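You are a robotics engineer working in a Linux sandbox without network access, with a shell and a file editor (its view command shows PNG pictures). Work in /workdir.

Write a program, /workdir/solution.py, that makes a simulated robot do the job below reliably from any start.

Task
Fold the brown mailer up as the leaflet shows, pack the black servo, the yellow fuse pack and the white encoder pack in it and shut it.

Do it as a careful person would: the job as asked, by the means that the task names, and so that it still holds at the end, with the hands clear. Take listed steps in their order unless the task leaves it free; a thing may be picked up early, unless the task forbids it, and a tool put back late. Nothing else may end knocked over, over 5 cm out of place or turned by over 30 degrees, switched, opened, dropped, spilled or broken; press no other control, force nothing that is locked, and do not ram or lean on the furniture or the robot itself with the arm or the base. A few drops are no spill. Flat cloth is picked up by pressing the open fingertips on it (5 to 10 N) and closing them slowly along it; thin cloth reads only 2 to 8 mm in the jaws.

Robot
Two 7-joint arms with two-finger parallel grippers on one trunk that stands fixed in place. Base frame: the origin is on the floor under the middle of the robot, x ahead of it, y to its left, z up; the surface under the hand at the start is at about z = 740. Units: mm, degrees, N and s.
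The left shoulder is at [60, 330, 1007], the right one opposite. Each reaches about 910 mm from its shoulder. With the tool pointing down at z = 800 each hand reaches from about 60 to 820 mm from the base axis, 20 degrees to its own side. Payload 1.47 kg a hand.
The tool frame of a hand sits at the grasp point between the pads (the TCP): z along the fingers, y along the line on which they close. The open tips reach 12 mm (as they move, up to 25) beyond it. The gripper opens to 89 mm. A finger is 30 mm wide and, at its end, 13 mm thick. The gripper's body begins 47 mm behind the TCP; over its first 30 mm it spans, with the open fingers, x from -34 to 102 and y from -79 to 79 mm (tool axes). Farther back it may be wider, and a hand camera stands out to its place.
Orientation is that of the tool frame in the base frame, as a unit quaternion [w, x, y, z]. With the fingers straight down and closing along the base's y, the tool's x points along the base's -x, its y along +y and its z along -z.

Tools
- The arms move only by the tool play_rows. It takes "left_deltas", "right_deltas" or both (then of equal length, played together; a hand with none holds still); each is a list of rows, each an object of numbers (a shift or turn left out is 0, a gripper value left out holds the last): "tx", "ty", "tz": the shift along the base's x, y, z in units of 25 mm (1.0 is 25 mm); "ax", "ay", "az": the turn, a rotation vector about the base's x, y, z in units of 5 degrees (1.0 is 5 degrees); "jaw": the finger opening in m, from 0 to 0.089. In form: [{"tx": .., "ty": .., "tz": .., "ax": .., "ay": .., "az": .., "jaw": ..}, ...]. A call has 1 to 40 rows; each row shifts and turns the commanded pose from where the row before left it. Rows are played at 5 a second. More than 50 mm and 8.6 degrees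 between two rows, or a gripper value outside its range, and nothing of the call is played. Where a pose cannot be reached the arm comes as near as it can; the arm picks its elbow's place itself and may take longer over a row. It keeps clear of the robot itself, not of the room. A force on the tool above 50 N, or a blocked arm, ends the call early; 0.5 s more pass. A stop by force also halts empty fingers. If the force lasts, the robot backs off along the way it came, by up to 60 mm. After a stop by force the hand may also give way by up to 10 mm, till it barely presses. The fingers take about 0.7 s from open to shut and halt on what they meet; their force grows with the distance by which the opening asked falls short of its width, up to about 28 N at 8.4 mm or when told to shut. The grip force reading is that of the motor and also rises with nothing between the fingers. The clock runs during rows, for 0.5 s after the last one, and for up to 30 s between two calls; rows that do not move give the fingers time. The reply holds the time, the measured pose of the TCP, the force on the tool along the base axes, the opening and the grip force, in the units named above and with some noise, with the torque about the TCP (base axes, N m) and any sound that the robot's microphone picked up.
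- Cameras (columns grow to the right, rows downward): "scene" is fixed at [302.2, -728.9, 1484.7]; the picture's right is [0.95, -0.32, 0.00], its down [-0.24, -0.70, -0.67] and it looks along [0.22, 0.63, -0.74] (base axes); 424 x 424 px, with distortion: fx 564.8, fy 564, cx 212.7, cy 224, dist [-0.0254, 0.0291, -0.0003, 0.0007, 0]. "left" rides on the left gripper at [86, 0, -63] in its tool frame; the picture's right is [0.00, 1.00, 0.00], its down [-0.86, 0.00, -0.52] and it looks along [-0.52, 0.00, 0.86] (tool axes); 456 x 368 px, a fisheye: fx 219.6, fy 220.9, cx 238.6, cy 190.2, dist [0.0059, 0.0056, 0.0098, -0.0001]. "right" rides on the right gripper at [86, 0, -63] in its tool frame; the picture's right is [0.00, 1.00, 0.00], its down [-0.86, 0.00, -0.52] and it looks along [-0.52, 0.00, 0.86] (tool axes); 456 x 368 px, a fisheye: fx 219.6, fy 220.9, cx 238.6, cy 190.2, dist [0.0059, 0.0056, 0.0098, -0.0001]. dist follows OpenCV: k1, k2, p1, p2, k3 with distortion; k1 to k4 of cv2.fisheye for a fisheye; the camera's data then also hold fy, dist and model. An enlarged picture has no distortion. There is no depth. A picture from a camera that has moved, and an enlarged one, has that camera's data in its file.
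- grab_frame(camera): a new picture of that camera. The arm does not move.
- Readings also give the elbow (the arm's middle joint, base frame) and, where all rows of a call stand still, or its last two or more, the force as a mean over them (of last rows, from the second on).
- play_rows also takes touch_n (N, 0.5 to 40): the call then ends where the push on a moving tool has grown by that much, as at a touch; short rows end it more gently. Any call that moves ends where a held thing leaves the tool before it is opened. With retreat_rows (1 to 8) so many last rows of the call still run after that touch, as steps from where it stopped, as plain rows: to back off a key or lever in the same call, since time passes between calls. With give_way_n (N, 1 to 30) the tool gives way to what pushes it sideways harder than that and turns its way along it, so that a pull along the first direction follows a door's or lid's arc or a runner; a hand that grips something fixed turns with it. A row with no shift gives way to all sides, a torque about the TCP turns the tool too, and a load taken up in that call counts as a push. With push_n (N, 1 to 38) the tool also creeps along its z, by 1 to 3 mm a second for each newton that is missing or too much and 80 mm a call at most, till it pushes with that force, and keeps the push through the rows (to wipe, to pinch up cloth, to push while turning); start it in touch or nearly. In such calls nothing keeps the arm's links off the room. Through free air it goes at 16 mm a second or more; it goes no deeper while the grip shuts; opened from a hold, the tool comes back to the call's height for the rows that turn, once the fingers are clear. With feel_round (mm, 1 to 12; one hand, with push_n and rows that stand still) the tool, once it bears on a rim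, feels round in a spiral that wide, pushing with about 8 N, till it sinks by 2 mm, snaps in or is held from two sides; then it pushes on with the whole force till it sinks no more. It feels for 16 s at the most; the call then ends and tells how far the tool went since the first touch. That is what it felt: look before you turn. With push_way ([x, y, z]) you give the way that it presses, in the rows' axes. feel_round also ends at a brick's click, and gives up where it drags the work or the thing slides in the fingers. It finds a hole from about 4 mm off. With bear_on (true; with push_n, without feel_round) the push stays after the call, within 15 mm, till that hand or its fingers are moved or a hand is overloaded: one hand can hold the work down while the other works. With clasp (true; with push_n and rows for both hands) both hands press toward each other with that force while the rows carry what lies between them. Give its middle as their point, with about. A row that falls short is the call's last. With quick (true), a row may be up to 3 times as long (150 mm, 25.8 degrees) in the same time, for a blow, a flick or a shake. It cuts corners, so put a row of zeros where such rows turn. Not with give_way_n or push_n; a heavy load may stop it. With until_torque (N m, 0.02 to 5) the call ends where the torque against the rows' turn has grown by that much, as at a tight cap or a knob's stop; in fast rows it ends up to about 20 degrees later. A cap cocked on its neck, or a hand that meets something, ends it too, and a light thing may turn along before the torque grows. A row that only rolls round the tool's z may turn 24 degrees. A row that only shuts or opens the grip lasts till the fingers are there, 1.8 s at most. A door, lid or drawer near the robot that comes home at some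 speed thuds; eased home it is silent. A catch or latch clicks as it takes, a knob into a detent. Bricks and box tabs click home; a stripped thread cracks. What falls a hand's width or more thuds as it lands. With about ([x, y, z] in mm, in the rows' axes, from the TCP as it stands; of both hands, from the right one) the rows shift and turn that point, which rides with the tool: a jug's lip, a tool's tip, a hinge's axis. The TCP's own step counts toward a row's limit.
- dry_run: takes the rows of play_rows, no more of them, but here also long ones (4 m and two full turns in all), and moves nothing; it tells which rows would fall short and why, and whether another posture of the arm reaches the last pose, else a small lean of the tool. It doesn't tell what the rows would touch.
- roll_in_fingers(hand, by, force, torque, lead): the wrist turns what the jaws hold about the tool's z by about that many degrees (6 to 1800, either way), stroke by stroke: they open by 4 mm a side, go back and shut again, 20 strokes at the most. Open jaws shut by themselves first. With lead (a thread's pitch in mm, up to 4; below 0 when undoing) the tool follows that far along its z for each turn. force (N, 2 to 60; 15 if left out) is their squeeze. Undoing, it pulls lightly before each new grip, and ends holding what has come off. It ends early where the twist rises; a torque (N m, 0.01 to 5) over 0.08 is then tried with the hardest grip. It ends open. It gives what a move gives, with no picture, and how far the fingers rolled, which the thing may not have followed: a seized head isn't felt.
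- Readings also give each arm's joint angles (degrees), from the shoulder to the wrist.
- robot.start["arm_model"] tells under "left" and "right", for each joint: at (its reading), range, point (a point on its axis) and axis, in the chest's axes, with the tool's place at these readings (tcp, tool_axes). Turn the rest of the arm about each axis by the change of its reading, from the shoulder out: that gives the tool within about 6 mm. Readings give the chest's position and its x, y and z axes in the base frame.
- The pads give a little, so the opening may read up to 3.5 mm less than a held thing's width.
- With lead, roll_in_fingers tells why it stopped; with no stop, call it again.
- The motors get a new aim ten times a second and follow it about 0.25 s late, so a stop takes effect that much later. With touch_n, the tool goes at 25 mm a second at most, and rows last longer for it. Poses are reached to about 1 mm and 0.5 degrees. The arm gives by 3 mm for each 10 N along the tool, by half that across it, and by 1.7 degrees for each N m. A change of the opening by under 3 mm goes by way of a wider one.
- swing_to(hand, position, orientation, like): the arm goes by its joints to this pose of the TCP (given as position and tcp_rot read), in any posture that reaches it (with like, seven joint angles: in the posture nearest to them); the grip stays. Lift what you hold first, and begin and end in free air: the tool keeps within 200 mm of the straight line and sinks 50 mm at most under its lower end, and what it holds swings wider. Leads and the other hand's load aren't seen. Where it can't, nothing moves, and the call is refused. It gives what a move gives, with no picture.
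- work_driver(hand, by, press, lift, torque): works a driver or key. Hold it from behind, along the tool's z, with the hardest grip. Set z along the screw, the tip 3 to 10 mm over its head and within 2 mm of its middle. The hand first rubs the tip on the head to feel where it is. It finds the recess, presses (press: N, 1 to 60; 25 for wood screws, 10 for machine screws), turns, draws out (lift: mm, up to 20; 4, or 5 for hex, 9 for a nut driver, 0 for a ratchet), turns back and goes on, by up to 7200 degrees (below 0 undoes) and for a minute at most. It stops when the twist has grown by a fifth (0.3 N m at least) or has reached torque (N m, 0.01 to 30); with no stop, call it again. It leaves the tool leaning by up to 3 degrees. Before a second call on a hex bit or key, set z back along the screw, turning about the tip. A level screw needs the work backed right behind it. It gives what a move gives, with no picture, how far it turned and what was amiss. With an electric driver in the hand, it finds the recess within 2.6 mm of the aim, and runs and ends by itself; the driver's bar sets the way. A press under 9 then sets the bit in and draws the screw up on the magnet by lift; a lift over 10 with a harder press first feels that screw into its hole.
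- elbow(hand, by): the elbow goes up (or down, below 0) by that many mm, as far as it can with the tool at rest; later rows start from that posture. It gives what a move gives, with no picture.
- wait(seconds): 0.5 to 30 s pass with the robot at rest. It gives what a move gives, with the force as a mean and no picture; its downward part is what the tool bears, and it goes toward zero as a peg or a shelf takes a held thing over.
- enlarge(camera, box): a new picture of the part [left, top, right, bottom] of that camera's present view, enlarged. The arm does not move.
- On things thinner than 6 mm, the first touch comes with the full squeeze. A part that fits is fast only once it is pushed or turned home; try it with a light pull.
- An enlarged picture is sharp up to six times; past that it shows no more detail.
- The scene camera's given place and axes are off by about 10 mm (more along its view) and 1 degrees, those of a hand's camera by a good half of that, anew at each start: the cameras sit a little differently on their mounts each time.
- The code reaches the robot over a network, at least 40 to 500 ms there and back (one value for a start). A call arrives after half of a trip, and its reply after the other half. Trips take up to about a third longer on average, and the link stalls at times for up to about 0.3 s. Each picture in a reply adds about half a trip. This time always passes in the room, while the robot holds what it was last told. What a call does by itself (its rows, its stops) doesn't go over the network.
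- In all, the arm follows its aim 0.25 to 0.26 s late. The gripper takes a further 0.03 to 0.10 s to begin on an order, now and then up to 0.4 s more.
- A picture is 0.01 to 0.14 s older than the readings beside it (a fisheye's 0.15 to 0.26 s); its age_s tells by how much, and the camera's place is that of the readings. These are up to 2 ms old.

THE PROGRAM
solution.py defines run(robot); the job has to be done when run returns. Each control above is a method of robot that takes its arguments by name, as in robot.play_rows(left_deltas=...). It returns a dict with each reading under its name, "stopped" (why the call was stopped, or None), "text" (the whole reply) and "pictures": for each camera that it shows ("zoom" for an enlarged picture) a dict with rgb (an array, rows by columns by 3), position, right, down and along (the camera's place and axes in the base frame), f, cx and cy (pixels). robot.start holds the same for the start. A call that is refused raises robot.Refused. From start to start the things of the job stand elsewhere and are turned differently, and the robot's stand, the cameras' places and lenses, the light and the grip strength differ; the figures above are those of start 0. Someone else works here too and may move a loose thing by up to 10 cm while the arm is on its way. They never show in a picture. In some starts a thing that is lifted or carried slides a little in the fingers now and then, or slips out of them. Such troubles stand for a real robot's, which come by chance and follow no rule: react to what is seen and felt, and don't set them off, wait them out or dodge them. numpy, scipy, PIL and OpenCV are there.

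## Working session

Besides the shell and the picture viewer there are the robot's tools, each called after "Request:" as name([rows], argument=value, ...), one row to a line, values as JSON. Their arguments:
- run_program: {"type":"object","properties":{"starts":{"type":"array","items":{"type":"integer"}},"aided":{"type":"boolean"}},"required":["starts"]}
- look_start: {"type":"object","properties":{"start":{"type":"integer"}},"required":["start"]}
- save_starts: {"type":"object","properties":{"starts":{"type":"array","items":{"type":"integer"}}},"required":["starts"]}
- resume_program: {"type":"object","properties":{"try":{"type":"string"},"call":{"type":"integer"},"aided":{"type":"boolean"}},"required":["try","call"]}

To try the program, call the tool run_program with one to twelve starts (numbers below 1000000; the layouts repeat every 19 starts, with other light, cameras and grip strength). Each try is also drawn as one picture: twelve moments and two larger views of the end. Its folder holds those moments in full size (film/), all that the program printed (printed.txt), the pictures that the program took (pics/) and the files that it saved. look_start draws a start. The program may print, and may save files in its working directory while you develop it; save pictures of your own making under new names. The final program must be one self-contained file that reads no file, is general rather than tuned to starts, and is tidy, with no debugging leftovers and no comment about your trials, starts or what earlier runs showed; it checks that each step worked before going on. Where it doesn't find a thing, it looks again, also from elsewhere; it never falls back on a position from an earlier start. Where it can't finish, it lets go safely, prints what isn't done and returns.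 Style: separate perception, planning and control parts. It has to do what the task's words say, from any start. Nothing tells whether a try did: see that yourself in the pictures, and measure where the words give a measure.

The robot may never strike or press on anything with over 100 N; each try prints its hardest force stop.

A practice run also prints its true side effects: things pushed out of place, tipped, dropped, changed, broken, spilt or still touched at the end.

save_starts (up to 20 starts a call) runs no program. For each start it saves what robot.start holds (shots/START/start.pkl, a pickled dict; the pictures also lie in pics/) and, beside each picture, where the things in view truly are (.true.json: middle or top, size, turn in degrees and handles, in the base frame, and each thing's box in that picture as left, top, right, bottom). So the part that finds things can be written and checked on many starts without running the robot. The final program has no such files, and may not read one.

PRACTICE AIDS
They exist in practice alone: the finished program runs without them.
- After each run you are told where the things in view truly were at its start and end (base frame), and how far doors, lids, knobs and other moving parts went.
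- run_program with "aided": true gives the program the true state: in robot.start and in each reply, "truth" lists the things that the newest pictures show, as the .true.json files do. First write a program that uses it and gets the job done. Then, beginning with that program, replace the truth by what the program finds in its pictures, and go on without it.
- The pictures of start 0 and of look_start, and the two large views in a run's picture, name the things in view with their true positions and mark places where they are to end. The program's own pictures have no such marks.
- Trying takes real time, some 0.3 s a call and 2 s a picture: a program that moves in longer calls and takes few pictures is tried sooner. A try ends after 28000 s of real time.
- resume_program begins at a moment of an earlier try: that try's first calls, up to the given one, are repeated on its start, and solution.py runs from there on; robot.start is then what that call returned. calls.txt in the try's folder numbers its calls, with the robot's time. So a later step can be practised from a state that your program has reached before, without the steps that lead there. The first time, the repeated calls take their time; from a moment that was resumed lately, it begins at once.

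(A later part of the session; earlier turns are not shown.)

Request:
run_program(starts=[112,113,114,115,116,117,118,119,120,121,122,123], aided=false)

```text
start 112: the program ran to its end; ended at 834 s after 398 calls; force stops 0; side effects: none; picture: runs/068_start112/film.png
truly, at the start (base frame, mm): brown mailer middle [549.0, 28.0, 741.0], turned -75.0 degrees; black servo middle [609.0, 293.0, 750.0], turned -54.0 degrees; brown mailer inside top [553.0, 29.0, 743.0], turned -75.0 degrees; yellow fuse pack middle [627.0, 204.0, 748.0], turned -6.0 degrees; white encoder pack middle [585.0, -264.0, 749.0], turned -19.0 degrees; brown mailer right front ear middle [495.0, -101.0, 741.0], turned to -0.0 degrees (shut 90.0, open 0.0); brown mailer right wall top middle [590.0, -121.0, 741.0], turned to 0.0 degrees (shut 90.0, open 0.0); brown mailer right inner wall middle [599.0, -154.0, 741.0], turned to 0.0 degrees (shut 90.0, open 0.0); brown mailer right outer wall middle [581.0, -88.0, 741.0], turned to -0.0 degrees (shut 90.0, open 0.0); brown mailer front wall middle [464.0, 5.0, 741.0], turned to 0.0 degrees (shut 90.0, open 0.0); brown mailer left inner wall middle [499.0, 210.0, 741.0], turned to 0.0 degrees (shut 90.0, open 0.0); brown mailer left wall top middle [508.0, 177.0, 741.0], turned to 0.0 degrees (shut 90.0, open 0.0); brown mailer left front ear middle [436.0, 111.0, 741.0], turned to -0.0 degrees (shut 90.0, open 0.0); brown mailer left outer wall middle [517.0, 144.0, 741.0], turned to -0.0 degrees (shut 90.0, open 0.0); brown mailer right back ear middle [662.0, -55.0, 741.0], turned to 0.0 degrees (shut 90.0, open 0.0); brown mailer left back ear middle [603.0, 157.0, 741.0], turned to 0.0 degrees (shut 90.0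, open 0.0)
truly, at the end (base frame, mm): brown mailer middle [475.0, -29.0, 741.0], turned -92.0 degrees; brown mailer left wall top middle [477.0, 57.0, 805.0], turned to 85.3 degrees (shut 90.0, open 0.0); brown mailer right wall top middle [472.0, -114.0, 805.0], turned to 82.9 degrees (shut 90.0, open 0.0); brown mailer left front ear middle [442.0, 57.0, 774.0], turned to 89.6 degrees (shut 90.0, open 0.0); brown mailer right front ear middle [437.0, -113.0, 774.0], turned to 89.5 degrees (shut 90.0, open 0.0); brown mailer left lid wing middle [481.0, 47.0, 782.0], turned to 93.1 degrees (shut 90.0, open 0.0); brown mailer right lid wing middle [477.0, -105.0, 782.0], turned to 92.9 degrees (shut 90.0, open 0.0); brown mailer left outer wall middle [477.0, 60.0, 773.0], turned to 89.5 degrees (shut 90.0, open 0.0); brown mailer left inner wall middle [477.0, 53.0, 774.0], turned to 94.0 degrees (shut 90.0, open 0.0); brown mailer right outer wall middle [472.0, -117.0, 773.0], turned to 89.6 degrees (shut 90.0, open 0.0); brown mailer right inner wall middle [472.0, -110.0, 774.0], turned to 96.4 degrees (shut 90.0, open 0.0); brown mailer lid middle [479.0, -29.0, 805.0], turned to 92.6 degrees (shut 90.0, open 0.0); brown mailer tuck flap middle [423.0, -27.0, 777.0], turned to 85.8 degrees (shut 90.0, open 0.0); brown mailer front wall middle [415.0, -27.0, 772.0], turned to 83.7 degrees (shut 90.0, open 0.0); brown mailer back wall middle [533.0, -30.0, 773.0], turned to 86.9 degrees (shut 90.0, open 0.0)
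truly, parts that move: brown mailer right front ear turns from 90 (shut) to 0 (open) degrees: -0 at the start, -20.7 to 163.8 on the way, 89.5 at the end; brown mailer right wall top turns from 90 (shut) to 0 (open) degrees: 0 at the start, 0 to 95.7 on the way, 82.9 at the end; brown mailer right inner wall turns from 90 (shut) to 0 (open) degrees: 0 at the start, 0 to 108.8 on the way, 96.4 at the end; brown mailer right outer wall turns from 90 (shut) to 0 (open) degrees: -0 at the start, -0 to 90.5 on the way, 89.6 at the end; brown mailer front wall turns from 90 (shut) to 0 (open) degrees: 0 at the start, 0 to 143.9 on the way, 83.7 at the end; brown mailer left inner wall turns from 90 (shut) to 0 (open) degrees: 0 at the start, -0.4 to 109.8 on the way, 94 at the end; brown mailer left wall top turns from 90 (shut) to 0 (open) degrees: 0 at the start, -0.3 to 98.1 on the way, 85.3 at the end; brown mailer left front ear turns from 90 (shut) to 0 (open) degrees: -0 at the start, -20.7 to 166.1 on the way, 89.6 at the end
The mailer is folded, packed and shut.

start 113: the program ran to its end; ended at 855 s after 442 calls; force stops 0; side effects: none; picture: runs/068_start113/film.png
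truly, at the start (base frame, mm): brown mailer middle [527.0, -149.0, 741.0], turned -127.0 degrees; black servo middle [447.0, 171.0, 750.0], turned 180.0 degrees; brown mailer inside top [530.0, -151.0, 743.0], turned -127.0 degrees; yellow fuse pack middle [659.0, 92.0, 748.0], turned 120.0 degrees; white encoder pack middle [472.0, -446.0, 749.0], turned 170.0 degrees; brown mailer right inner wall middle [413.0, -300.0, 741.0], turned to 0.0 degrees (shut 90.0, open 0.0); brown mailer right wall top middle [434.0, -273.0, 741.0], turned to 0.0 degrees (shut 90.0, open 0.0); brown mailer right outer wall middle [455.0, -245.0, 741.0], turned to -0.0 degrees (shut 90.0, open 0.0); brown mailer right back ear middle [530.0, -289.0, 741.0], turned to 0.0 degrees (shut 90.0, open 0.0); brown mailer right lid wing middle [606.0, -334.0, 741.0], turned to 0.0 degrees (shut 90.0, open 0.0); brown mailer right front ear middle [392.0, -185.0, 741.0], turned to -0.0 degrees (shut 90.0, open 0.0); brown mailer back wall middle [597.0, -202.0, 741.0], turned to -0.0 degrees (shut 90.0, open 0.0); brown mailer lid middle [666.0, -254.0, 741.0], turned to -0.0 degrees (shut 90.0, open 0.0); brown mailer front wall middle [457.0, -96.0, 741.0], turned to 0.0 degrees (shut 90.0, open 0.0); brown mailer left front ear middle [524.0, -9.0, 741.0], turned to -0.0 degrees (shut 90.0, open 0.0); brown mailer tuck flap middle [732.0, -304.0, 741.0], turned to -0.0 degrees (shut 90.0, open 0.0)
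truly, at the end (base frame, mm): brown mailer middle [459.0, -17.0, 741.0], turned -91.0 degrees; brown mailer right wall top middle [457.0, -102.0, 805.0], turned to 84.6 degrees (shut 90.0, open 0.0); brown mailer left wall top middle [460.0, 69.0, 805.0], turned to 84.9 degrees (shut 90.0, open 0.0); brown mailer right front ear middle [423.0, -101.0, 774.0], turned to 89.5 degrees (shut 90.0, open 0.0); brown mailer left front ear middle [426.0, 69.0, 774.0], turned to 89.5 degrees (shut 90.0, open 0.0); brown mailer right lid wing middle [464.0, -93.0, 781.0], turned to 92.5 degrees (shut 90.0, open 0.0); brown mailer right outer wall middle [457.0, -105.0, 773.0], turned to 89.5 degrees (shut 90.0, open 0.0); brown mailer right inner wall middle [457.0, -98.0, 774.0], turned to 94.7 degrees (shut 90.0, open 0.0); brown mailer left lid wing middle [467.0, 60.0, 781.0], turned to 91.4 degrees (shut 90.0, open 0.0); brown mailer left outer wall middle [460.0, 72.0, 773.0], turned to 89.5 degrees (shut 90.0, open 0.0); brown mailer left inner wall middle [460.0, 65.0, 774.0], turned to 94.4 degrees (shut 90.0, open 0.0); brown mailer lid middle [466.0, -17.0, 805.0], turned to 94.6 degrees (shut 90.0, open 0.0); brown mailer tuck flap middle [408.0, -16.0, 777.0], turned to 83.8 degrees (shut 90.0, open 0.0); brown mailer front wall middle [399.0, -16.0, 773.0], turned to 84.8 degrees (shut 90.0, open 0.0); brown mailer back wall middle [518.0, -18.0, 773.0], turned to 85.1 degrees (shut 90.0, open 0.0)
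truly, parts that move: brown mailer right inner wall turns from 90 (shut) to 0 (open) degrees: 0 at the start, -0.1 to 108.7 on the way, 94.7 at the end; brown mailer right wall top turns from 90 (shut) to 0 (open) degrees: 0 at the start, 0 to 98.1 on the way, 84.6 at the end; brown mailer right outer wall turns from 90 (shut) to 0 (open) degrees: -0 at the start, -0.1 to 90.5 on the way, 89.5 at the end; brown mailer right back ear turns from 90 (shut) to 0 (open) degrees: 0 at the start, 0 to 161.3 on the way, 89.5 at the end; brown mailer right lid wing turns from 90 (shut) to 0 (open) degrees: 0 at the start, 0 to 163.8 on the way, 92.5 at the end; brown mailer right front ear turns from 90 (shut) to 0 (open) degrees: -0 at the start, -24.1 to 165.4 on the way, 89.5 at the end; brown mailer back wall turns from 90 (shut) to 0 (open) degrees: -0 at the start, -0 to 87.7 on the way, 85.1 at the end; brown mailer lid turns from 90 (shut) to 0 (open) degrees: -0 at the start, -1.7 to 94.6 on the way, 94.6 at the end
The mailer is folded, packed and shut.

start 114: the program ran to its end; ended at 932 s after 453 calls; force stops 1, the hardest at 50 N; side effects: none; picture: runs/068_start114/film.png
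truly, at the start (base frame, mm): brown mailer middle [356.0, -134.0, 741.0], turned -90.0 degrees; black servo middle [473.0, 146.0, 750.0], turned -175.0 degrees; brown mailer inside top [360.0, -134.0, 743.0], turned -90.0 degrees; yellow fuse pack middle [428.0, 229.0, 748.0], turned -87.0 degrees; white encoder pack middle [274.0, -335.0, 749.0], turned 87.0 degrees; brown mailer right back ear middle [444.0, -243.0, 741.0], turned to 0.0 degrees (shut 90.0, open 0.0); brown mailer right lid wing middle [532.0, -233.0, 741.0], turned to 0.0 degrees (shut 90.0, open 0.0); brown mailer right outer wall middle [357.0, -254.0, 741.0], turned to -0.0 degrees (shut 90.0, open 0.0); brown mailer right wall top middle [357.0, -289.0, 741.0], turned to 0.0 degrees (shut 90.0, open 0.0); brown mailer back wall middle [444.0, -133.0, 741.0], turned to -0.0 degrees (shut 90.0, open 0.0); brown mailer right inner wall middle [358.0, -323.0, 741.0], turned to 0.0 degrees (shut 90.0, open 0.0); brown mailer lid middle [530.0, -132.0, 741.0], turned to -0.0 degrees (shut 90.0, open 0.0); brown mailer right front ear middle [270.0, -244.0, 741.0], turned to -0.0 degrees (shut 90.0, open 0.0); brown mailer tuck flap middle [613.0, -132.0, 741.0], turned to -0.0 degrees (shut 90.0, open 0.0); brown mailer front wall middle [268.0, -134.0, 741.0], turned to 0.0 degrees (shut 90.0, open 0.0); brown mailer left back ear middle [442.0, -23.0, 741.0], turned to 0.0 degrees (shut 90.0, open 0.0)
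truly, at the end (base frame, mm): brown mailer middle [459.0, -18.0, 741.0], turned -91.0 degrees; brown mailer right wall top middle [458.0, -103.0, 805.0], turned to 87.3 degrees (shut 90.0, open 0.0); brown mailer left wall top middle [461.0, 67.0, 805.0], turned to 84.5 degrees (shut 90.0, open 0.0); brown mailer right front ear middle [423.0, -102.0, 774.0], turned to 89.5 degrees (shut 90.0, open 0.0); brown mailer left front ear middle [426.0, 68.0, 774.0], turned to 89.9 degrees (shut 90.0, open 0.0); brown mailer right lid wing middle [457.0, -95.0, 782.0], turned to 90.7 degrees (shut 90.0, open 0.0); brown mailer left lid wing middle [460.0, 58.0, 782.0], turned to 92.3 degrees (shut 90.0, open 0.0); brown mailer right outer wall middle [458.0, -106.0, 773.0], turned to 89.6 degrees (shut 90.0, open 0.0); brown mailer right inner wall middle [458.0, -99.0, 774.0], turned to 92.0 degrees (shut 90.0, open 0.0); brown mailer left outer wall middle [461.0, 71.0, 773.0], turned to 89.6 degrees (shut 90.0, open 0.0); brown mailer left inner wall middle [461.0, 64.0, 774.0], turned to 94.8 degrees (shut 90.0, open 0.0); brown mailer lid middle [459.0, -18.0, 805.0], turned to 87.8 degrees (shut 90.0, open 0.0); brown mailer tuck flap middle [405.0, -17.0, 778.0], turned to 91.1 degrees (shut 90.0, open 0.0); brown mailer front wall middle [399.0, -17.0, 773.0], turned to 83.8 degrees (shut 90.0, open 0.0); brown mailer back wall middle [515.0, -19.0, 773.0], turned to 91.2 degrees (shut 90.0, open 0.0); mailer leaflet middle [800.0, -126.0, 873.0], turned -90.0 degrees
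truly, parts that move: brown mailer right back ear turns from 90 (shut) to 0 (open) degrees: 0 at the start, 0 to 164.5 on the way, 89.5 at the end; brown mailer right lid wing turns from 90 (shut) to 0 (open) degrees: 0 at the start, 0 to 162.7 on the way, 90.7 at the end; brown mailer right outer wall turns from 90 (shut) to 0 (open) degrees: -0 at the start, -0.1 to 90.6 on the way, 89.6 at the end; brown mailer right wall top turns from 90 (shut) to 0 (open) degrees: 0 at the start, 0 to 97.8 on the way, 87.3 at the end; brown mailer back wall turns from 90 (shut) to 0 (open) degrees: -0 at the start, -0 to 91.2 on the way, 91.2 at the end; brown mailer right inner wall turns from 90 (shut) to 0 (open) degrees: 0 at the start, -0.2 to 109.2 on the way, 92 at the end; brown mailer lid turns from 90 (shut) to 0 (open) degrees: -0 at the start, -2.1 to 87.8 on the way, 87.8 at the end; brown mailer right front ear turns from 90 (shut) to 0 (open) degrees: -0 at the start, -21.8 to 164.5 on the way, 89.5 at the end
Setback while trying to crease the back wall: stopped in row 9 (right hand): the force on the tool passed its limit at 50 N (the readings are from after the stop); the commanded pose is now the measured one
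The mailer is folded, packed and shut.

start 115: the program ran to its end; ended at 794 s after 407 calls; force stops 0; side effects: none; picture: runs/068_start115/film.png
truly, at the start (base frame, mm): brown mailer middle [542.0, -58.0, 741.0], turned -60.0 degrees; black servo middle [568.0, 365.0, 750.0], turned -113.0 degrees; brown mailer inside top [546.0, -56.0, 743.0], turned -60.0 degrees; yellow fuse pack middle [611.0, 239.0, 748.0], turned 115.0 degrees; white encoder pack middle [464.0, -270.0, 749.0], turned -50.0 degrees; brown mailer front wall middle [467.0, -102.0, 741.0], turned to 0.0 degrees (shut 90.0, open 0.0); brown mailer right front ear middle [522.0, -196.0, 741.0], turned to -0.0 degrees (shut 90.0, open 0.0); brown mailer left front ear middle [412.0, -6.0, 741.0], turned to -0.0 degrees (shut 90.0, open 0.0); brown mailer right outer wall middle [602.0, -162.0, 741.0], turned to -0.0 degrees (shut 90.0, open 0.0); brown mailer left outer wall middle [483.0, 46.0, 741.0], turned to -0.0 degrees (shut 90.0, open 0.0); brown mailer right wall top middle [620.0, -192.0, 741.0], turned to 0.0 degrees (shut 90.0, open 0.0); brown mailer left wall top middle [465.0, 76.0, 741.0], turned to 0.0 degrees (shut 90.0, open 0.0); brown mailer back wall middle [619.0, -14.0, 741.0], turned to -0.0 degrees (shut 90.0, open 0.0); brown mailer left inner wall middle [448.0, 106.0, 741.0], turned to 0.0 degrees (shut 90.0, open 0.0); brown mailer right inner wall middle [637.0, -222.0, 741.0], turned to 0.0 degrees (shut 90.0, open 0.0); brown mailer right back ear middle [673.0, -110.0, 741.0], turned to 0.0 degrees (shut 90.0, open 0.0)
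truly, at the end (base frame, mm): brown mailer middle [478.0, 32.0, 741.0], turned -89.0 degrees; brown mailer left wall top middle [476.0, 118.0, 805.0], turned to 82.5 degrees (shut 90.0, open 0.0); brown mailer right wall top middle [479.0, -53.0, 805.0], turned to 86.0 degrees (shut 90.0, open 0.0); brown mailer left front ear middle [442.0, 117.0, 773.0], turned to 89.5 degrees (shut 90.0, open 0.0); brown mailer right front ear middle [446.0, -53.0, 773.0], turned to 89.5 degrees (shut 90.0, open 0.0); brown mailer left lid wing middle [482.0, 109.0, 782.0], turned to 92.2 degrees (shut 90.0, open 0.0); brown mailer right lid wing middle [484.0, -45.0, 782.0], turned to 89.0 degrees (shut 90.0, open 0.0); brown mailer left outer wall middle [476.0, 121.0, 773.0], turned to 89.6 degrees (shut 90.0, open 0.0); brown mailer left inner wall middle [476.0, 114.0, 774.0], turned to 96.8 degrees (shut 90.0, open 0.0); brown mailer right outer wall middle [479.0, -56.0, 773.0], turned to 89.5 degrees (shut 90.0, open 0.0); brown mailer right inner wall middle [479.0, -49.0, 774.0], turned to 93.3 degrees (shut 90.0, open 0.0); brown mailer lid middle [483.0, 33.0, 805.0], turned to 93.1 degrees (shut 90.0, open 0.0); brown mailer tuck flap middle [426.0, 32.0, 778.0], turned to 85.5 degrees (shut 90.0, open 0.0); brown mailer front wall middle [419.0, 31.0, 773.0], turned to 85.7 degrees (shut 90.0, open 0.0); brown mailer back wall middle [536.0, 33.0, 773.0], turned to 86.2 degrees (shut 90.0, open 0.0)
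truly, parts that move: brown mailer front wall turns from 90 (shut) to 0 (open) degrees: 0 at the start, 0 to 146.8 on the way, 85.7 at the end; brown mailer right front ear turns from 90 (shut) to 0 (open) degrees: -0 at the start, -27.9 to 164.3 on the way, 89.5 at the end; brown mailer left front ear turns from 90 (shut) to 0 (open) degrees: -0 at the start, -27.9 to 162.1 on the way, 89.5 at the end; brown mailer right outer wall turns from 90 (shut) to 0 (open) degrees: -0 at the start, -0 to 90.5 on the way, 89.5 at the end; brown mailer left outer wall turns from 90 (shut) to 0 (open) degrees: -0 at the start, -0.1 to 90.7 on the way, 89.6 at the end; brown mailer right wall top turns from 90 (shut) to 0 (open) degrees: 0 at the start, 0 to 97.9 on the way, 86 at the end; brown mailer left wall top turns from 90 (shut) to 0 (open) degrees: 0 at the start, -0.3 to 98 on the way, 82.5 at the end; brown mailer back wall turns from 90 (shut) to 0 (open) degrees: -0 at the start, -0 to 86.8 on the way, 86.2 at the end
Setback while trying to pack the black servo: stopped in row 12 (left hand): the held thing left the tool; the commanded pose is now the measured one
The mailer is folded, packed and shut.

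start 116: the program ran to its end; ended at 748 s after 386 calls; force stops 0; side effects: none; picture: runs/068_start116/film.png
truly, at the start (base frame, mm): brown mailer middle [370.0, 71.0, 741.0], turned -95.0 degrees; black servo middle [630.0, 319.0, 750.0], turned 90.0 degrees; brown mailer inside top [374.0, 71.0, 743.0], turned -95.0 degrees; yellow fuse pack middle [548.0, 302.0, 748.0], turned 38.0 degrees; white encoder pack middle [505.0, -306.0, 749.0], turned -89.0 degrees; brown mailer right back ear middle [446.0, -46.0, 741.0], turned to 0.0 degrees (shut 90.0, open 0.0); brown mailer right wall top middle [355.0, -83.0, 741.0], turned to 0.0 degrees (shut 90.0, open 0.0); brown mailer right inner wall middle [352.0, -117.0, 741.0], turned to 0.0 degrees (shut 90.0, open 0.0); brown mailer right lid wing middle [534.0, -45.0, 741.0], turned to 0.0 degrees (shut 90.0, open 0.0); brown mailer right outer wall middle [358.0, -48.0, 741.0], turned to -0.0 degrees (shut 90.0, open 0.0); brown mailer left inner wall middle [387.0, 260.0, 741.0], turned to 0.0 degrees (shut 90.0, open 0.0); brown mailer left wall top middle [384.0, 226.0, 741.0], turned to 0.0 degrees (shut 90.0, open 0.0); brown mailer left back ear middle [466.0, 173.0, 741.0], turned to 0.0 degrees (shut 90.0, open 0.0); brown mailer left outer wall middle [381.0, 191.0, 741.0], turned to -0.0 degrees (shut 90.0, open 0.0); brown mailer back wall middle [458.0, 63.0, 741.0], turned to -0.0 degrees (shut 90.0, open 0.0); brown mailer left lid wing middle [553.0, 155.0, 741.0], turned to 0.0 degrees (shut 90.0, open 0.0)
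truly, at the end (base frame, mm): brown mailer middle [453.0, -2.0, 741.0], turned -93.0 degrees; brown mailer left wall top middle [456.0, 83.0, 805.0], turned to 85.1 degrees (shut 90.0, open 0.0); brown mailer right wall top middle [449.0, -87.0, 805.0], turned to 85.4 degrees (shut 90.0, open 0.0); brown mailer right front ear middle [414.0, -86.0, 774.0], turned to 89.5 degrees (shut 90.0, open 0.0); brown mailer left front ear middle [421.0, 84.0, 774.0], turned to 89.6 degrees (shut 90.0, open 0.0); brown mailer left lid wing middle [461.0, 73.0, 780.0], turned to 92.5 degrees (shut 90.0, open 0.0); brown mailer right lid wing middle [454.0, -78.0, 780.0], turned to 92.3 degrees (shut 90.0, open 0.0); brown mailer left outer wall middle [456.0, 86.0, 773.0], turned to 89.5 degrees (shut 90.0, open 0.0); brown mailer right outer wall middle [449.0, -91.0, 773.0], turned to 89.5 degrees (shut 90.0, open 0.0); brown mailer left inner wall middle [456.0, 79.0, 774.0], turned to 94.2 degrees (shut 90.0, open 0.0); brown mailer right inner wall middle [449.0, -84.0, 774.0], turned to 93.9 degrees (shut 90.0, open 0.0); brown mailer lid middle [458.0, -2.0, 803.0], turned to 94.2 degrees (shut 90.0, open 0.0); brown mailer tuck flap middle [401.0, 0.0, 775.0], turned to 84.5 degrees (shut 90.0, open 0.0); brown mailer front wall middle [393.0, 0.0, 772.0], turned to 83.7 degrees (shut 90.0, open 0.0); brown mailer back wall middle [511.0, -5.0, 773.0], turned to 86.7 degrees (shut 90.0, open 0.0)
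truly, parts that move: brown mailer right back ear turns from 90 (shut) to 0 (open) degrees: 0 at the start, 0 to 159.1 on the way, 89.5 at the end; brown mailer right wall top turns from 90 (shut) to 0 (open) degrees: 0 at the start, 0 to 98.2 on the way, 85.4 at the end; brown mailer right inner wall turns from 90 (shut) to 0 (open) degrees: 0 at the start, 0 to 108.9 on the way, 93.9 at the end; brown mailer right lid wing turns from 90 (shut) to 0 (open) degrees: 0 at the start, 0 to 166.8 on the way, 92.3 at the end; brown mailer right outer wall turns from 90 (shut) to 0 (open) degrees: -0 at the start, -0.1 to 90.4 on the way, 89.5 at the end; brown mailer left inner wall turns from 90 (shut) to 0 (open) degrees: 0 at the start, 0 to 109 on the way, 94.2 at the end; brown mailer left wall top turns from 90 (shut) to 0 (open) degrees: 0 at the start, -0.2 to 98.2 on the way, 85.1 at the end; brown mailer left back ear turns from 90 (shut) to 0 (open) degrees: 0 at the start, -1 to 160.2 on the way, 89.5 at the end
The mailer is folded, packed and shut.

start 117: the program ran to its end; ended at 953 s after 441 calls; force stops 0; side effects: none; picture: runs/068_start117/film.png
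truly, at the start (base frame, mm): brown mailer middle [464.0, -23.0, 741.0], turned -121.0 degrees; black servo middle [431.0, 192.0, 750.0], turned 79.0 degrees; brown mailer inside top [467.0, -25.0, 743.0], turned -121.0 degrees; yellow fuse pack middle [533.0, 248.0, 748.0], turned -68.0 degrees; white encoder pack middle [472.0, -480.0, 749.0], turned 12.0 degrees; brown mailer left front ear middle [445.0, 116.0, 741.0], turned to -0.0 degrees (shut 90.0, open 0.0); brown mailer left wall top middle [543.0, 110.0, 741.0], turned to 0.0 degrees (shut 90.0, open 0.0); brown mailer left inner wall middle [560.0, 140.0, 741.0], turned to 0.0 degrees (shut 90.0, open 0.0); brown mailer left outer wall middle [525.0, 80.0, 741.0], turned to -0.0 degrees (shut 90.0, open 0.0); brown mailer right inner wall middle [367.0, -186.0, 741.0], turned to 0.0 degrees (shut 90.0, open 0.0); brown mailer right wall top middle [385.0, -156.0, 741.0], turned to 0.0 degrees (shut 90.0, open 0.0); brown mailer front wall middle [388.0, 22.0, 741.0], turned to 0.0 degrees (shut 90.0, open 0.0); brown mailer right outer wall middle [402.0, -126.0, 741.0], turned to -0.0 degrees (shut 90.0, open 0.0); brown mailer right back ear middle [482.0, -162.0, 741.0], turned to 0.0 degrees (shut 90.0, open 0.0); brown mailer right lid wing middle [563.0, -198.0, 741.0], turned to 0.0 degrees (shut 90.0, open 0.0); brown mailer right front ear middle [333.0, -73.0, 741.0], turned to -0.0 degrees (shut 90.0, open 0.0)
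truly, at the end (base frame, mm): brown mailer middle [460.0, -43.0, 741.0], turned -91.0 degrees; brown mailer right wall top middle [459.0, -128.0, 805.0], turned to 84.7 degrees (shut 90.0, open 0.0); brown mailer left wall top middle [461.0, 42.0, 805.0], turned to 81.3 degrees (shut 90.0, open 0.0); brown mailer right front ear middle [425.0, -128.0, 774.0], turned to 89.5 degrees (shut 90.0, open 0.0); brown mailer left front ear middle [427.0, 43.0, 774.0], turned to 89.5 degrees (shut 90.0, open 0.0); brown mailer right lid wing middle [462.0, -119.0, 782.0], turned to 92.3 degrees (shut 90.0, open 0.0); brown mailer left lid wing middle [463.0, 33.0, 782.0], turned to 92.1 degrees (shut 90.0, open 0.0); brown mailer right outer wall middle [459.0, -131.0, 773.0], turned to 89.6 degrees (shut 90.0, open 0.0); brown mailer right inner wall middle [459.0, -124.0, 774.0], turned to 94.6 degrees (shut 90.0, open 0.0); brown mailer left outer wall middle [461.0, 46.0, 773.0], turned to 89.6 degrees (shut 90.0, open 0.0); brown mailer left inner wall middle [461.0, 39.0, 775.0], turned to 98.0 degrees (shut 90.0, open 0.0); brown mailer lid middle [463.0, -43.0, 805.0], turned to 90.7 degrees (shut 90.0, open 0.0); brown mailer tuck flap middle [407.0, -42.0, 777.0], turned to 88.1 degrees (shut 90.0, open 0.0); brown mailer front wall middle [401.0, -42.0, 773.0], turned to 84.7 degrees (shut 90.0, open 0.0); brown mailer back wall middle [517.0, -43.0, 773.0], turned to 88.9 degrees (shut 90.0, open 0.0)
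truly, parts that move: brown mailer left front ear turns from 90 (shut) to 0 (open) degrees: -0 at the start, -24.1 to 163.3 on the way, 89.5 at the end; brown mailer left wall top turns from 90 (shut) to 0 (open) degrees: 0 at the start, -0.3 to 98.4 on the way, 81.3 at the end; brown mailer left inner wall turns from 90 (shut) to 0 (open) degrees: 0 at the start, 0 to 108.9 on the way, 98 at the end; brown mailer left outer wall turns from 90 (shut) to 0 (open) degrees: -0 at the start, -0 to 90.7 on the way, 89.6 at the end; brown mailer right inner wall turns from 90 (shut) to 0 (open) degrees: 0 at the start, -0.2 to 108.9 on the way, 94.6 at the end; brown mailer right wall top turns from 90 (shut) to 0 (open) degrees: 0 at the start, 0 to 98.5 on the way, 84.7 at the end; brown mailer front wall turns from 90 (shut) to 0 (open) degrees: 0 at the start, 0 to 145.2 on the way, 84.7 at the end; brown mailer right outer wall turns from 90 (shut) to 0 (open) degrees: -0 at the start, -0.1 to 90.4 on the way, 89.6 at the end
Setback while trying to pack the black servo: stopped in row 5 (left hand): the held thing left the tool; the commanded pose is now the measured one
The mailer is folded, packed and shut.

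start 118: the program ran to its end; ended at 796 s after 421 calls; force stops 0; side effects: none; picture: runs/068_start118/film.png
truly, at the start (base frame, mm): brown mailer middle [559.0, -42.0, 741.0], turned -124.0 degrees; black servo middle [548.0, 271.0, 750.0], turned 51.0 degrees; brown mailer inside top [562.0, -44.0, 743.0], turned -124.0 degrees; yellow fuse pack middle [459.0, 298.0, 748.0], turned 174.0 degrees; white encoder pack middle [555.0, -302.0, 749.0], turned 59.0 degrees; brown mailer left front ear middle [548.0, 97.0, 741.0], turned to -0.0 degrees (shut 90.0, open 0.0); brown mailer right front ear middle [425.0, -85.0, 741.0], turned to -0.0 degrees (shut 90.0, open 0.0); brown mailer right inner wall middle [453.0, -199.0, 741.0], turned to 0.0 degrees (shut 90.0, open 0.0); brown mailer right wall top middle [472.0, -170.0, 741.0], turned to 0.0 degrees (shut 90.0, open 0.0); brown mailer left inner wall middle [665.0, 115.0, 741.0], turned to 0.0 degrees (shut 90.0, open 0.0); brown mailer right outer wall middle [491.0, -142.0, 741.0], turned to -0.0 degrees (shut 90.0, open 0.0); brown mailer left wall top middle [645.0, 86.0, 741.0], turned to 0.0 degrees (shut 90.0, open 0.0); brown mailer front wall middle [486.0, 7.0, 741.0], turned to 0.0 degrees (shut 90.0, open 0.0); brown mailer left outer wall middle [626.0, 57.0, 741.0], turned to -0.0 degrees (shut 90.0, open 0.0); brown mailer right back ear middle [569.0, -182.0, 741.0], turned to 0.0 degrees (shut 90.0, open 0.0); brown mailer back wall middle [632.0, -91.0, 741.0], turned to -0.0 degrees (shut 90.0, open 0.0)
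truly, at the end (base frame, mm): brown mailer middle [471.0, -19.0, 741.0], turned -90.0 degrees; brown mailer left wall top middle [470.0, 66.0, 805.0], turned to 84.6 degrees (shut 90.0, open 0.0); brown mailer right wall top middle [471.0, -104.0, 805.0], turned to 80.9 degrees (shut 90.0, open 0.0); brown mailer left front ear middle [436.0, 66.0, 774.0], turned to 89.5 degrees (shut 90.0, open 0.0); brown mailer right front ear middle [437.0, -104.0, 774.0], turned to 89.5 degrees (shut 90.0, open 0.0); brown mailer left lid wing middle [474.0, 57.0, 782.0], turned to 92.2 degrees (shut 90.0, open 0.0); brown mailer right lid wing middle [474.0, -96.0, 782.0], turned to 90.0 degrees (shut 90.0, open 0.0); brown mailer left outer wall middle [470.0, 70.0, 773.0], turned to 89.6 degrees (shut 90.0, open 0.0); brown mailer right outer wall middle [471.0, -108.0, 773.0], turned to 89.6 degrees (shut 90.0, open 0.0); brown mailer right inner wall middle [471.0, -100.0, 775.0], turned to 98.4 degrees (shut 90.0, open 0.0); brown mailer left inner wall middle [470.0, 62.0, 774.0], turned to 94.7 degrees (shut 90.0, open 0.0); brown mailer lid middle [475.0, -19.0, 805.0], turned to 91.3 degrees (shut 90.0, open 0.0); brown mailer tuck flap middle [418.0, -19.0, 778.0], turned to 87.3 degrees (shut 90.0, open 0.0); brown mailer front wall middle [411.0, -19.0, 773.0], turned to 84.8 degrees (shut 90.0, open 0.0); brown mailer back wall middle [529.0, -19.0, 773.0], turned to 87.7 degrees (shut 90.0, open 0.0)
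truly, parts that move: brown mailer left front ear turns from 90 (shut) to 0 (open) degrees: -0 at the start, -23.9 to 161 on the way, 89.5 at the end; brown mailer right front ear turns from 90 (shut) to 0 (open) degrees: -0 at the start, -23.9 to 168.5 on the way, 89.5 at the end; brown mailer right inner wall turns from 90 (shut) to 0 (open) degrees: 0 at the start, -0.1 to 109 on the way, 98.4 at the end; brown mailer right wall top turns from 90 (shut) to 0 (open) degrees: 0 at the start, 0 to 97.5 on the way, 80.9 at the end; brown mailer left inner wall turns from 90 (shut) to 0 (open) degrees: 0 at the start, 0 to 109.5 on the way, 94.7 at the end; brown mailer right outer wall turns from 90 (shut) to 0 (open) degrees: -0 at the start, -0 to 90.6 on the way, 89.6 at the end; brown mailer left wall top turns from 90 (shut) to 0 (open) degrees: 0 at the start, -0.3 to 98.3 on the way, 84.6 at the end; brown mailer front wall turns from 90 (shut) to 0 (open) degrees: 0 at the start, 0 to 145.1 on the way, 84.8 at the end
Setback while trying to pack the black servo: the black servo isn't in the fingers
The mailer is folded, packed and shut.

start 119: the program ran to its end; ended at 981 s after 433 calls; force stops 0; side effects: none; picture: runs/068_start119/film.png
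truly, at the start (base frame, mm): brown mailer middle [486.0, -107.0, 741.0], turned -77.0 degrees; black servo middle [406.0, 130.0, 750.0], turned -164.0 degrees; brown mailer inside top [490.0, -106.0, 743.0], turned -77.0 degrees; yellow fuse pack middle [581.0, 128.0, 748.0], turned 176.0 degrees; white encoder pack middle [612.0, -467.0, 749.0], turned 2.0 degrees; brown mailer left inner wall middle [444.0, 78.0, 741.0], turned to 0.0 degrees (shut 90.0, open 0.0); brown mailer left wall top middle [452.0, 45.0, 741.0], turned to 0.0 degrees (shut 90.0, open 0.0); brown mailer left outer wall middle [460.0, 11.0, 741.0], turned to -0.0 degrees (shut 90.0, open 0.0); brown mailer left back ear middle [546.0, 20.0, 741.0], turned to 0.0 degrees (shut 90.0, open 0.0); brown mailer right front ear middle [425.0, -233.0, 741.0], turned to -0.0 degrees (shut 90.0, open 0.0); brown mailer left front ear middle [377.0, -18.0, 741.0], turned to -0.0 degrees (shut 90.0, open 0.0); brown mailer front wall middle [400.0, -126.0, 741.0], turned to 0.0 degrees (shut 90.0, open 0.0); brown mailer right outer wall middle [512.0, -224.0, 741.0], turned to -0.0 degrees (shut 90.0, open 0.0); brown mailer right wall top middle [520.0, -258.0, 741.0], turned to 0.0 degrees (shut 90.0, open 0.0); brown mailer right inner wall middle [527.0, -291.0, 741.0], turned to 0.0 degrees (shut 90.0, open 0.0); brown mailer left lid wing middle [634.0, 30.0, 741.0], turned to 0.0 degrees (shut 90.0, open 0.0)
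truly, at the end (base frame, mm): brown mailer middle [454.0, -22.0, 741.0], turned -90.0 degrees; brown mailer left wall top middle [454.0, 63.0, 805.0], turned to 84.6 degrees (shut 90.0, open 0.0); brown mailer right wall top middle [454.0, -107.0, 805.0], turned to 88.8 degrees (shut 90.0, open 0.0); brown mailer left front ear middle [419.0, 63.0, 774.0], turned to 89.9 degrees (shut 90.0, open 0.0); brown mailer right front ear middle [419.0, -107.0, 774.0], turned to 89.5 degrees (shut 90.0, open 0.0); brown mailer left lid wing middle [455.0, 54.0, 781.0], turned to 91.3 degrees (shut 90.0, open 0.0); brown mailer right lid wing middle [454.0, -99.0, 781.0], turned to 90.5 degrees (shut 90.0, open 0.0); brown mailer left outer wall middle [454.0, 66.0, 773.0], turned to 89.6 degrees (shut 90.0, open 0.0); brown mailer right outer wall middle [454.0, -111.0, 773.0], turned to 89.6 degrees (shut 90.0, open 0.0); brown mailer left inner wall middle [454.0, 59.0, 774.0], turned to 94.7 degrees (shut 90.0, open 0.0); brown mailer right inner wall middle [454.0, -104.0, 774.0], turned to 90.5 degrees (shut 90.0, open 0.0); brown mailer lid middle [455.0, -22.0, 804.0], turned to 89.9 degrees (shut 90.0, open 0.0); brown mailer tuck flap middle [400.0, -22.0, 775.0], turned to 89.2 degrees (shut 90.0, open 0.0); brown mailer front wall middle [394.0, -22.0, 773.0], turned to 84.0 degrees (shut 90.0, open 0.0); brown mailer back wall middle [510.0, -22.0, 773.0], turned to 90.7 degrees (shut 90.0, open 0.0)
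truly, parts that move: brown mailer left inner wall turns from 90 (shut) to 0 (open) degrees: 0 at the start, 0 to 109.2 on the way, 94.7 at the end; brown mailer left wall top turns from 90 (shut) to 0 (open) degrees: 0 at the start, -0.3 to 98.3 on the way, 84.6 at the end; brown mailer left outer wall turns from 90 (shut) to 0 (open) degrees: -0 at the start, -0.1 to 90.7 on the way, 89.6 at the end; brown mailer left back ear turns from 90 (shut) to 0 (open) degrees: 0 at the start, -1.4 to 166 on the way, 90 at the end; brown mailer right front ear turns from 90 (shut) to 0 (open) degrees: -0 at the start, -27.6 to 166.4 on the way, 89.5 at the end; brown mailer left front ear turns from 90 (shut) to 0 (open) degrees: -0 at the start, -27.6 to 168.9 on the way, 89.9 at the end; brown mailer front wall turns from 90 (shut) to 0 (open) degrees: 0 at the start, 0 to 146.4 on the way, 84 at the end; brown mailer right outer wall turns from 90 (shut) to 0 (open) degrees: -0 at the start, -0 to 90.5 on the way, 89.6 at the end
The mailer is folded, packed and shut.

start 120: the program ran to its end; ended at 907 s after 399 calls; force stops 0; side effects: none; picture: runs/068_start120/film.png
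truly, at the start (base frame, mm): brown mailer middle [514.0, -12.0, 741.0], turned -101.0 degrees; black servo middle [710.0, 186.0, 750.0], turned -64.0 degrees; brown mailer inside top [518.0, -13.0, 743.0], turned -101.0 degrees; yellow fuse pack middle [465.0, 246.0, 748.0], turned 150.0 degrees; white encoder pack middle [621.0, -316.0, 749.0], turned -107.0 degrees; brown mailer right wall top middle [484.0, -164.0, 741.0], turned to 0.0 degrees (shut 90.0, open 0.0); brown mailer right front ear middle [408.0, -103.0, 741.0], turned to -0.0 degrees (shut 90.0, open 0.0); brown mailer right outer wall middle [491.0, -130.0, 741.0], turned to -0.0 degrees (shut 90.0, open 0.0); brown mailer right inner wall middle [477.0, -198.0, 741.0], turned to 0.0 degrees (shut 90.0, open 0.0); brown mailer right back ear middle [577.0, -137.0, 741.0], turned to 0.0 degrees (shut 90.0, open 0.0); brown mailer front wall middle [428.0, 5.0, 741.0], turned to 0.0 degrees (shut 90.0, open 0.0); brown mailer back wall middle [600.0, -30.0, 741.0], turned to -0.0 degrees (shut 90.0, open 0.0); brown mailer left front ear middle [450.0, 112.0, 741.0], turned to -0.0 degrees (shut 90.0, open 0.0); brown mailer right lid wing middle [666.0, -145.0, 741.0], turned to 0.0 degrees (shut 90.0, open 0.0); brown mailer left inner wall middle [551.0, 173.0, 741.0], turned to 0.0 degrees (shut 90.0, open 0.0); brown mailer left wall top middle [544.0, 139.0, 741.0], turned to 0.0 degrees (shut 90.0, open 0.0)
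truly, at the end (base frame, mm): brown mailer middle [478.0, -25.0, 741.0], turned -92.0 degrees; brown mailer right wall top middle [476.0, -110.0, 805.0], turned to 86.1 degrees (shut 90.0, open 0.0); brown mailer left wall top middle [481.0, 61.0, 805.0], turned to 81.7 degrees (shut 90.0, open 0.0); brown mailer right front ear middle [441.0, -109.0, 774.0], turned to 89.4 degrees (shut 90.0, open 0.0); brown mailer left front ear middle [446.0, 62.0, 774.0], turned to 89.5 degrees (shut 90.0, open 0.0); brown mailer right lid wing middle [482.0, -102.0, 781.0], turned to 89.0 degrees (shut 90.0, open 0.0); brown mailer left lid wing middle [487.0, 51.0, 781.0], turned to 93.0 degrees (shut 90.0, open 0.0); brown mailer right outer wall middle [475.0, -113.0, 773.0], turned to 89.5 degrees (shut 90.0, open 0.0); brown mailer left outer wall middle [481.0, 64.0, 773.0], turned to 89.6 degrees (shut 90.0, open 0.0); brown mailer left inner wall middle [481.0, 57.0, 775.0], turned to 97.6 degrees (shut 90.0, open 0.0); brown mailer right inner wall middle [476.0, -106.0, 774.0], turned to 93.2 degrees (shut 90.0, open 0.0); brown mailer lid middle [485.0, -25.0, 804.0], turned to 94.4 degrees (shut 90.0, open 0.0); brown mailer tuck flap middle [427.0, -23.0, 777.0], turned to 84.0 degrees (shut 90.0, open 0.0); brown mailer front wall middle [419.0, -23.0, 773.0], turned to 84.5 degrees (shut 90.0, open 0.0); brown mailer back wall middle [537.0, -26.0, 773.0], turned to 85.5 degrees (shut 90.0, open 0.0)
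truly, parts that move: brown mailer right wall top turns from 90 (shut) to 0 (open) degrees: 0 at the start, 0 to 97.8 on the way, 86.1 at the end; brown mailer right front ear turns from 90 (shut) to 0 (open) degrees: -0 at the start, -22.2 to 164.6 on the way, 89.4 at the end; brown mailer right outer wall turns from 90 (shut) to 0 (open) degrees: -0 at the start, -0 to 90.5 on the way, 89.5 at the end; brown mailer right inner wall turns from 90 (shut) to 0 (open) degrees: 0 at the start, 0 to 108.9 on the way, 93.2 at the end; brown mailer right back ear turns from 90 (shut) to 0 (open) degrees: 0 at the start, 0 to 162.5 on the way, 89.5 at the end; brown mailer front wall turns from 90 (shut) to 0 (open) degrees: 0 at the start, 0 to 144.5 on the way, 84.5 at the end; brown mailer back wall turns from 90 (shut) to 0 (open) degrees: -0 at the start, -0 to 87.2 on the way, 85.5 at the end; brown mailer left front ear turns from 90 (shut) to 0 (open) degrees: -0 at the start, -22.2 to 161.3 on the way, 89.5 at the end
The mailer is folded, packed and shut.

start 121: the program ran to its end; ended at 922 s after 429 calls; force stops 0; side effects: none; picture: runs/068_start121/film.png
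truly, at the start (base frame, mm): brown mailer middle [554.0, -49.0, 741.0], turned -102.0 degrees; black servo middle [540.0, 223.0, 750.0], turned -98.0 degrees; brown mailer inside top [558.0, -50.0, 743.0], turned -102.0 degrees; yellow fuse pack middle [662.0, 222.0, 748.0], turned 168.0 degrees; white encoder pack middle [507.0, -340.0, 749.0], turned -96.0 degrees; brown mailer right wall top middle [522.0, -201.0, 741.0], turned to 0.0 degrees (shut 90.0, open 0.0); brown mailer right inner wall middle [515.0, -234.0, 741.0], turned to 0.0 degrees (shut 90.0, open 0.0); brown mailer right outer wall middle [529.0, -166.0, 741.0], turned to -0.0 degrees (shut 90.0, open 0.0); brown mailer right back ear middle [616.0, -174.0, 741.0], turned to 0.0 degrees (shut 90.0, open 0.0); brown mailer left front ear middle [492.0, 76.0, 741.0], turned to -0.0 degrees (shut 90.0, open 0.0); brown mailer right front ear middle [447.0, -139.0, 741.0], turned to -0.0 degrees (shut 90.0, open 0.0); brown mailer right lid wing middle [705.0, -183.0, 741.0], turned to 0.0 degrees (shut 90.0, open 0.0); brown mailer left wall top middle [586.0, 103.0, 741.0], turned to 0.0 degrees (shut 90.0, open 0.0); brown mailer back wall middle [640.0, -67.0, 741.0], turned to -0.0 degrees (shut 90.0, open 0.0); brown mailer left inner wall middle [593.0, 136.0, 741.0], turned to 0.0 degrees (shut 90.0, open 0.0); brown mailer left outer wall middle [579.0, 68.0, 741.0], turned to -0.0 degrees (shut 90.0, open 0.0)
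truly, at the end (base frame, mm): brown mailer middle [505.0, -21.0, 741.0], turned -89.0 degrees; brown mailer right wall top middle [506.0, -107.0, 805.0], turned to 83.7 degrees (shut 90.0, open 0.0); brown mailer left wall top middle [504.0, 64.0, 805.0], turned to 85.4 degrees (shut 90.0, open 0.0); brown mailer right front ear middle [471.0, -107.0, 774.0], turned to 89.5 degrees (shut 90.0, open 0.0); brown mailer left front ear middle [470.0, 63.0, 774.0], turned to 89.6 degrees (shut 90.0, open 0.0); brown mailer right lid wing middle [508.0, -98.0, 782.0], turned to 90.4 degrees (shut 90.0, open 0.0); brown mailer left lid wing middle [506.0, 54.0, 782.0], turned to 92.9 degrees (shut 90.0, open 0.0); brown mailer right outer wall middle [506.0, -110.0, 773.0], turned to 89.6 degrees (shut 90.0, open 0.0); brown mailer left outer wall middle [504.0, 67.0, 773.0], turned to 89.6 degrees (shut 90.0, open 0.0); brown mailer right inner wall middle [506.0, -103.0, 774.0], turned to 95.6 degrees (shut 90.0, open 0.0); brown mailer left inner wall middle [504.0, 60.0, 774.0], turned to 93.9 degrees (shut 90.0, open 0.0); brown mailer lid middle [507.0, -21.0, 805.0], turned to 90.4 degrees (shut 90.0, open 0.0); brown mailer tuck flap middle [452.0, -22.0, 777.0], turned to 88.4 degrees (shut 90.0, open 0.0); brown mailer front wall middle [445.0, -22.0, 773.0], turned to 84.1 degrees (shut 90.0, open 0.0); brown mailer back wall middle [562.0, -21.0, 773.0], turned to 89.3 degrees (shut 90.0, open 0.0)
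truly, parts that move: brown mailer right wall top turns from 90 (shut) to 0 (open) degrees: 0 at the start, 0 to 97.5 on the way, 83.7 at the end; brown mailer right inner wall turns from 90 (shut) to 0 (open) degrees: 0 at the start, -0.1 to 109.1 on the way, 95.6 at the end; brown mailer right outer wall turns from 90 (shut) to 0 (open) degrees: -0 at the start, -0 to 90.5 on the way, 89.6 at the end; brown mailer right back ear turns from 90 (shut) to 0 (open) degrees: 0 at the start, 0 to 163.6 on the way, 89.5 at the end; brown mailer left front ear turns from 90 (shut) to 0 (open) degrees: -0 at the start, -18.1 to 167.2 on the way, 89.6 at the end; brown mailer right front ear turns from 90 (shut) to 0 (open) degrees: -0 at the start, -18.1 to 162.2 on the way, 89.5 at the end; brown mailer right lid wing turns from 90 (shut) to 0 (open) degrees: 0 at the start, 0 to 163.3 on the way, 90.4 at the end; brown mailer left wall top turns from 90 (shut) to 0 (open) degrees: 0 at the start, -0.3 to 98.6 on the way, 85.4 at the end
Setback while trying to pack the black servo: the black servo isn't in the fingers
The mailer is folded, packed and shut.

start 122: the program ran to its end; ended at 1213 s after 525 calls; force stops 0; side effects: none; picture: runs/068_start122/film.png
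truly, at the start (base frame, mm): brown mailer middle [518.0, -137.0, 741.0], turned -65.0 degrees; black servo middle [680.0, 66.0, 751.0], turned 44.0 degrees; brown mailer inside top [522.0, -135.0, 743.0], turned -65.0 degrees; yellow fuse pack middle [745.0, 184.0, 748.0], turned 179.0 degrees; white encoder pack middle [541.0, -477.0, 749.0], turned 97.0 degrees; brown mailer left inner wall middle [438.0, 35.0, 741.0], turned to 0.0 degrees (shut 90.0, open 0.0); brown mailer left wall top middle [453.0, 4.0, 741.0], turned to 0.0 degrees (shut 90.0, open 0.0); brown mailer front wall middle [439.0, -174.0, 741.0], turned to -0.0 degrees (shut 90.0, open 0.0); brown mailer right front ear middle [486.0, -273.0, 741.0], turned to -0.0 degrees (shut 90.0, open 0.0); brown mailer left outer wall middle [468.0, -28.0, 741.0], turned to -0.0 degrees (shut 90.0, open 0.0); brown mailer left back ear middle [550.0, 0.0, 741.0], turned to 0.0 degrees (shut 90.0, open 0.0); brown mailer left front ear middle [393.0, -74.0, 741.0], turned to -0.0 degrees (shut 90.0, open 0.0); brown mailer right outer wall middle [569.0, -245.0, 741.0], turned to -0.0 degrees (shut 90.0, open 0.0); brown mailer left lid wing middle [634.0, 28.0, 741.0], turned to -0.0 degrees (shut 90.0, open 0.0); brown mailer right wall top middle [584.0, -277.0, 741.0], turned to 0.0 degrees (shut 90.0, open 0.0); brown mailer right inner wall middle [598.0, -308.0, 741.0], turned to 0.0 degrees (shut 90.0, open 0.0)
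truly, at the end (base frame, mm): brown mailer middle [496.0, -25.0, 741.0], turned -84.0 degrees; brown mailer right wall top middle [506.0, -110.0, 805.0], turned to 85.0 degrees (shut 90.0, open 0.0); brown mailer left wall top middle [486.0, 60.0, 805.0], turned to 83.7 degrees (shut 90.0, open 0.0); brown mailer right front ear middle [472.0, -114.0, 774.0], turned to 89.5 degrees (shut 90.0, open 0.0); brown mailer left front ear middle [453.0, 56.0, 774.0], turned to 89.5 degrees (shut 90.0, open 0.0); brown mailer right lid wing middle [510.0, -100.0, 787.0], turned to 92.3 degrees (shut 90.0, open 0.0); brown mailer left lid wing middle [493.0, 50.0, 787.0], turned to 94.5 degrees (shut 90.0, open 0.0); brown mailer right outer wall middle [506.0, -113.0, 773.0], turned to 89.5 degrees (shut 90.0, open 0.0); brown mailer right inner wall middle [505.0, -106.0, 774.0], turned to 94.3 degrees (shut 90.0, open 0.0); brown mailer left outer wall middle [486.0, 63.0, 773.0], turned to 89.5 degrees (shut 90.0, open 0.0); brown mailer left inner wall middle [487.0, 56.0, 774.0], turned to 95.6 degrees (shut 90.0, open 0.0); brown mailer tuck flap middle [446.0, -31.0, 789.0], turned to 86.8 degrees (shut 90.0, open 0.0); brown mailer lid middle [505.0, -24.0, 810.0], turned to 89.7 degrees (shut 90.0, open 0.0); brown mailer front wall middle [437.0, -32.0, 773.0], turned to 85.3 degrees (shut 90.0, open 0.0); brown mailer back wall middle [556.0, -18.0, 773.0], turned to 83.7 degrees (shut 90.0, open 0.0)
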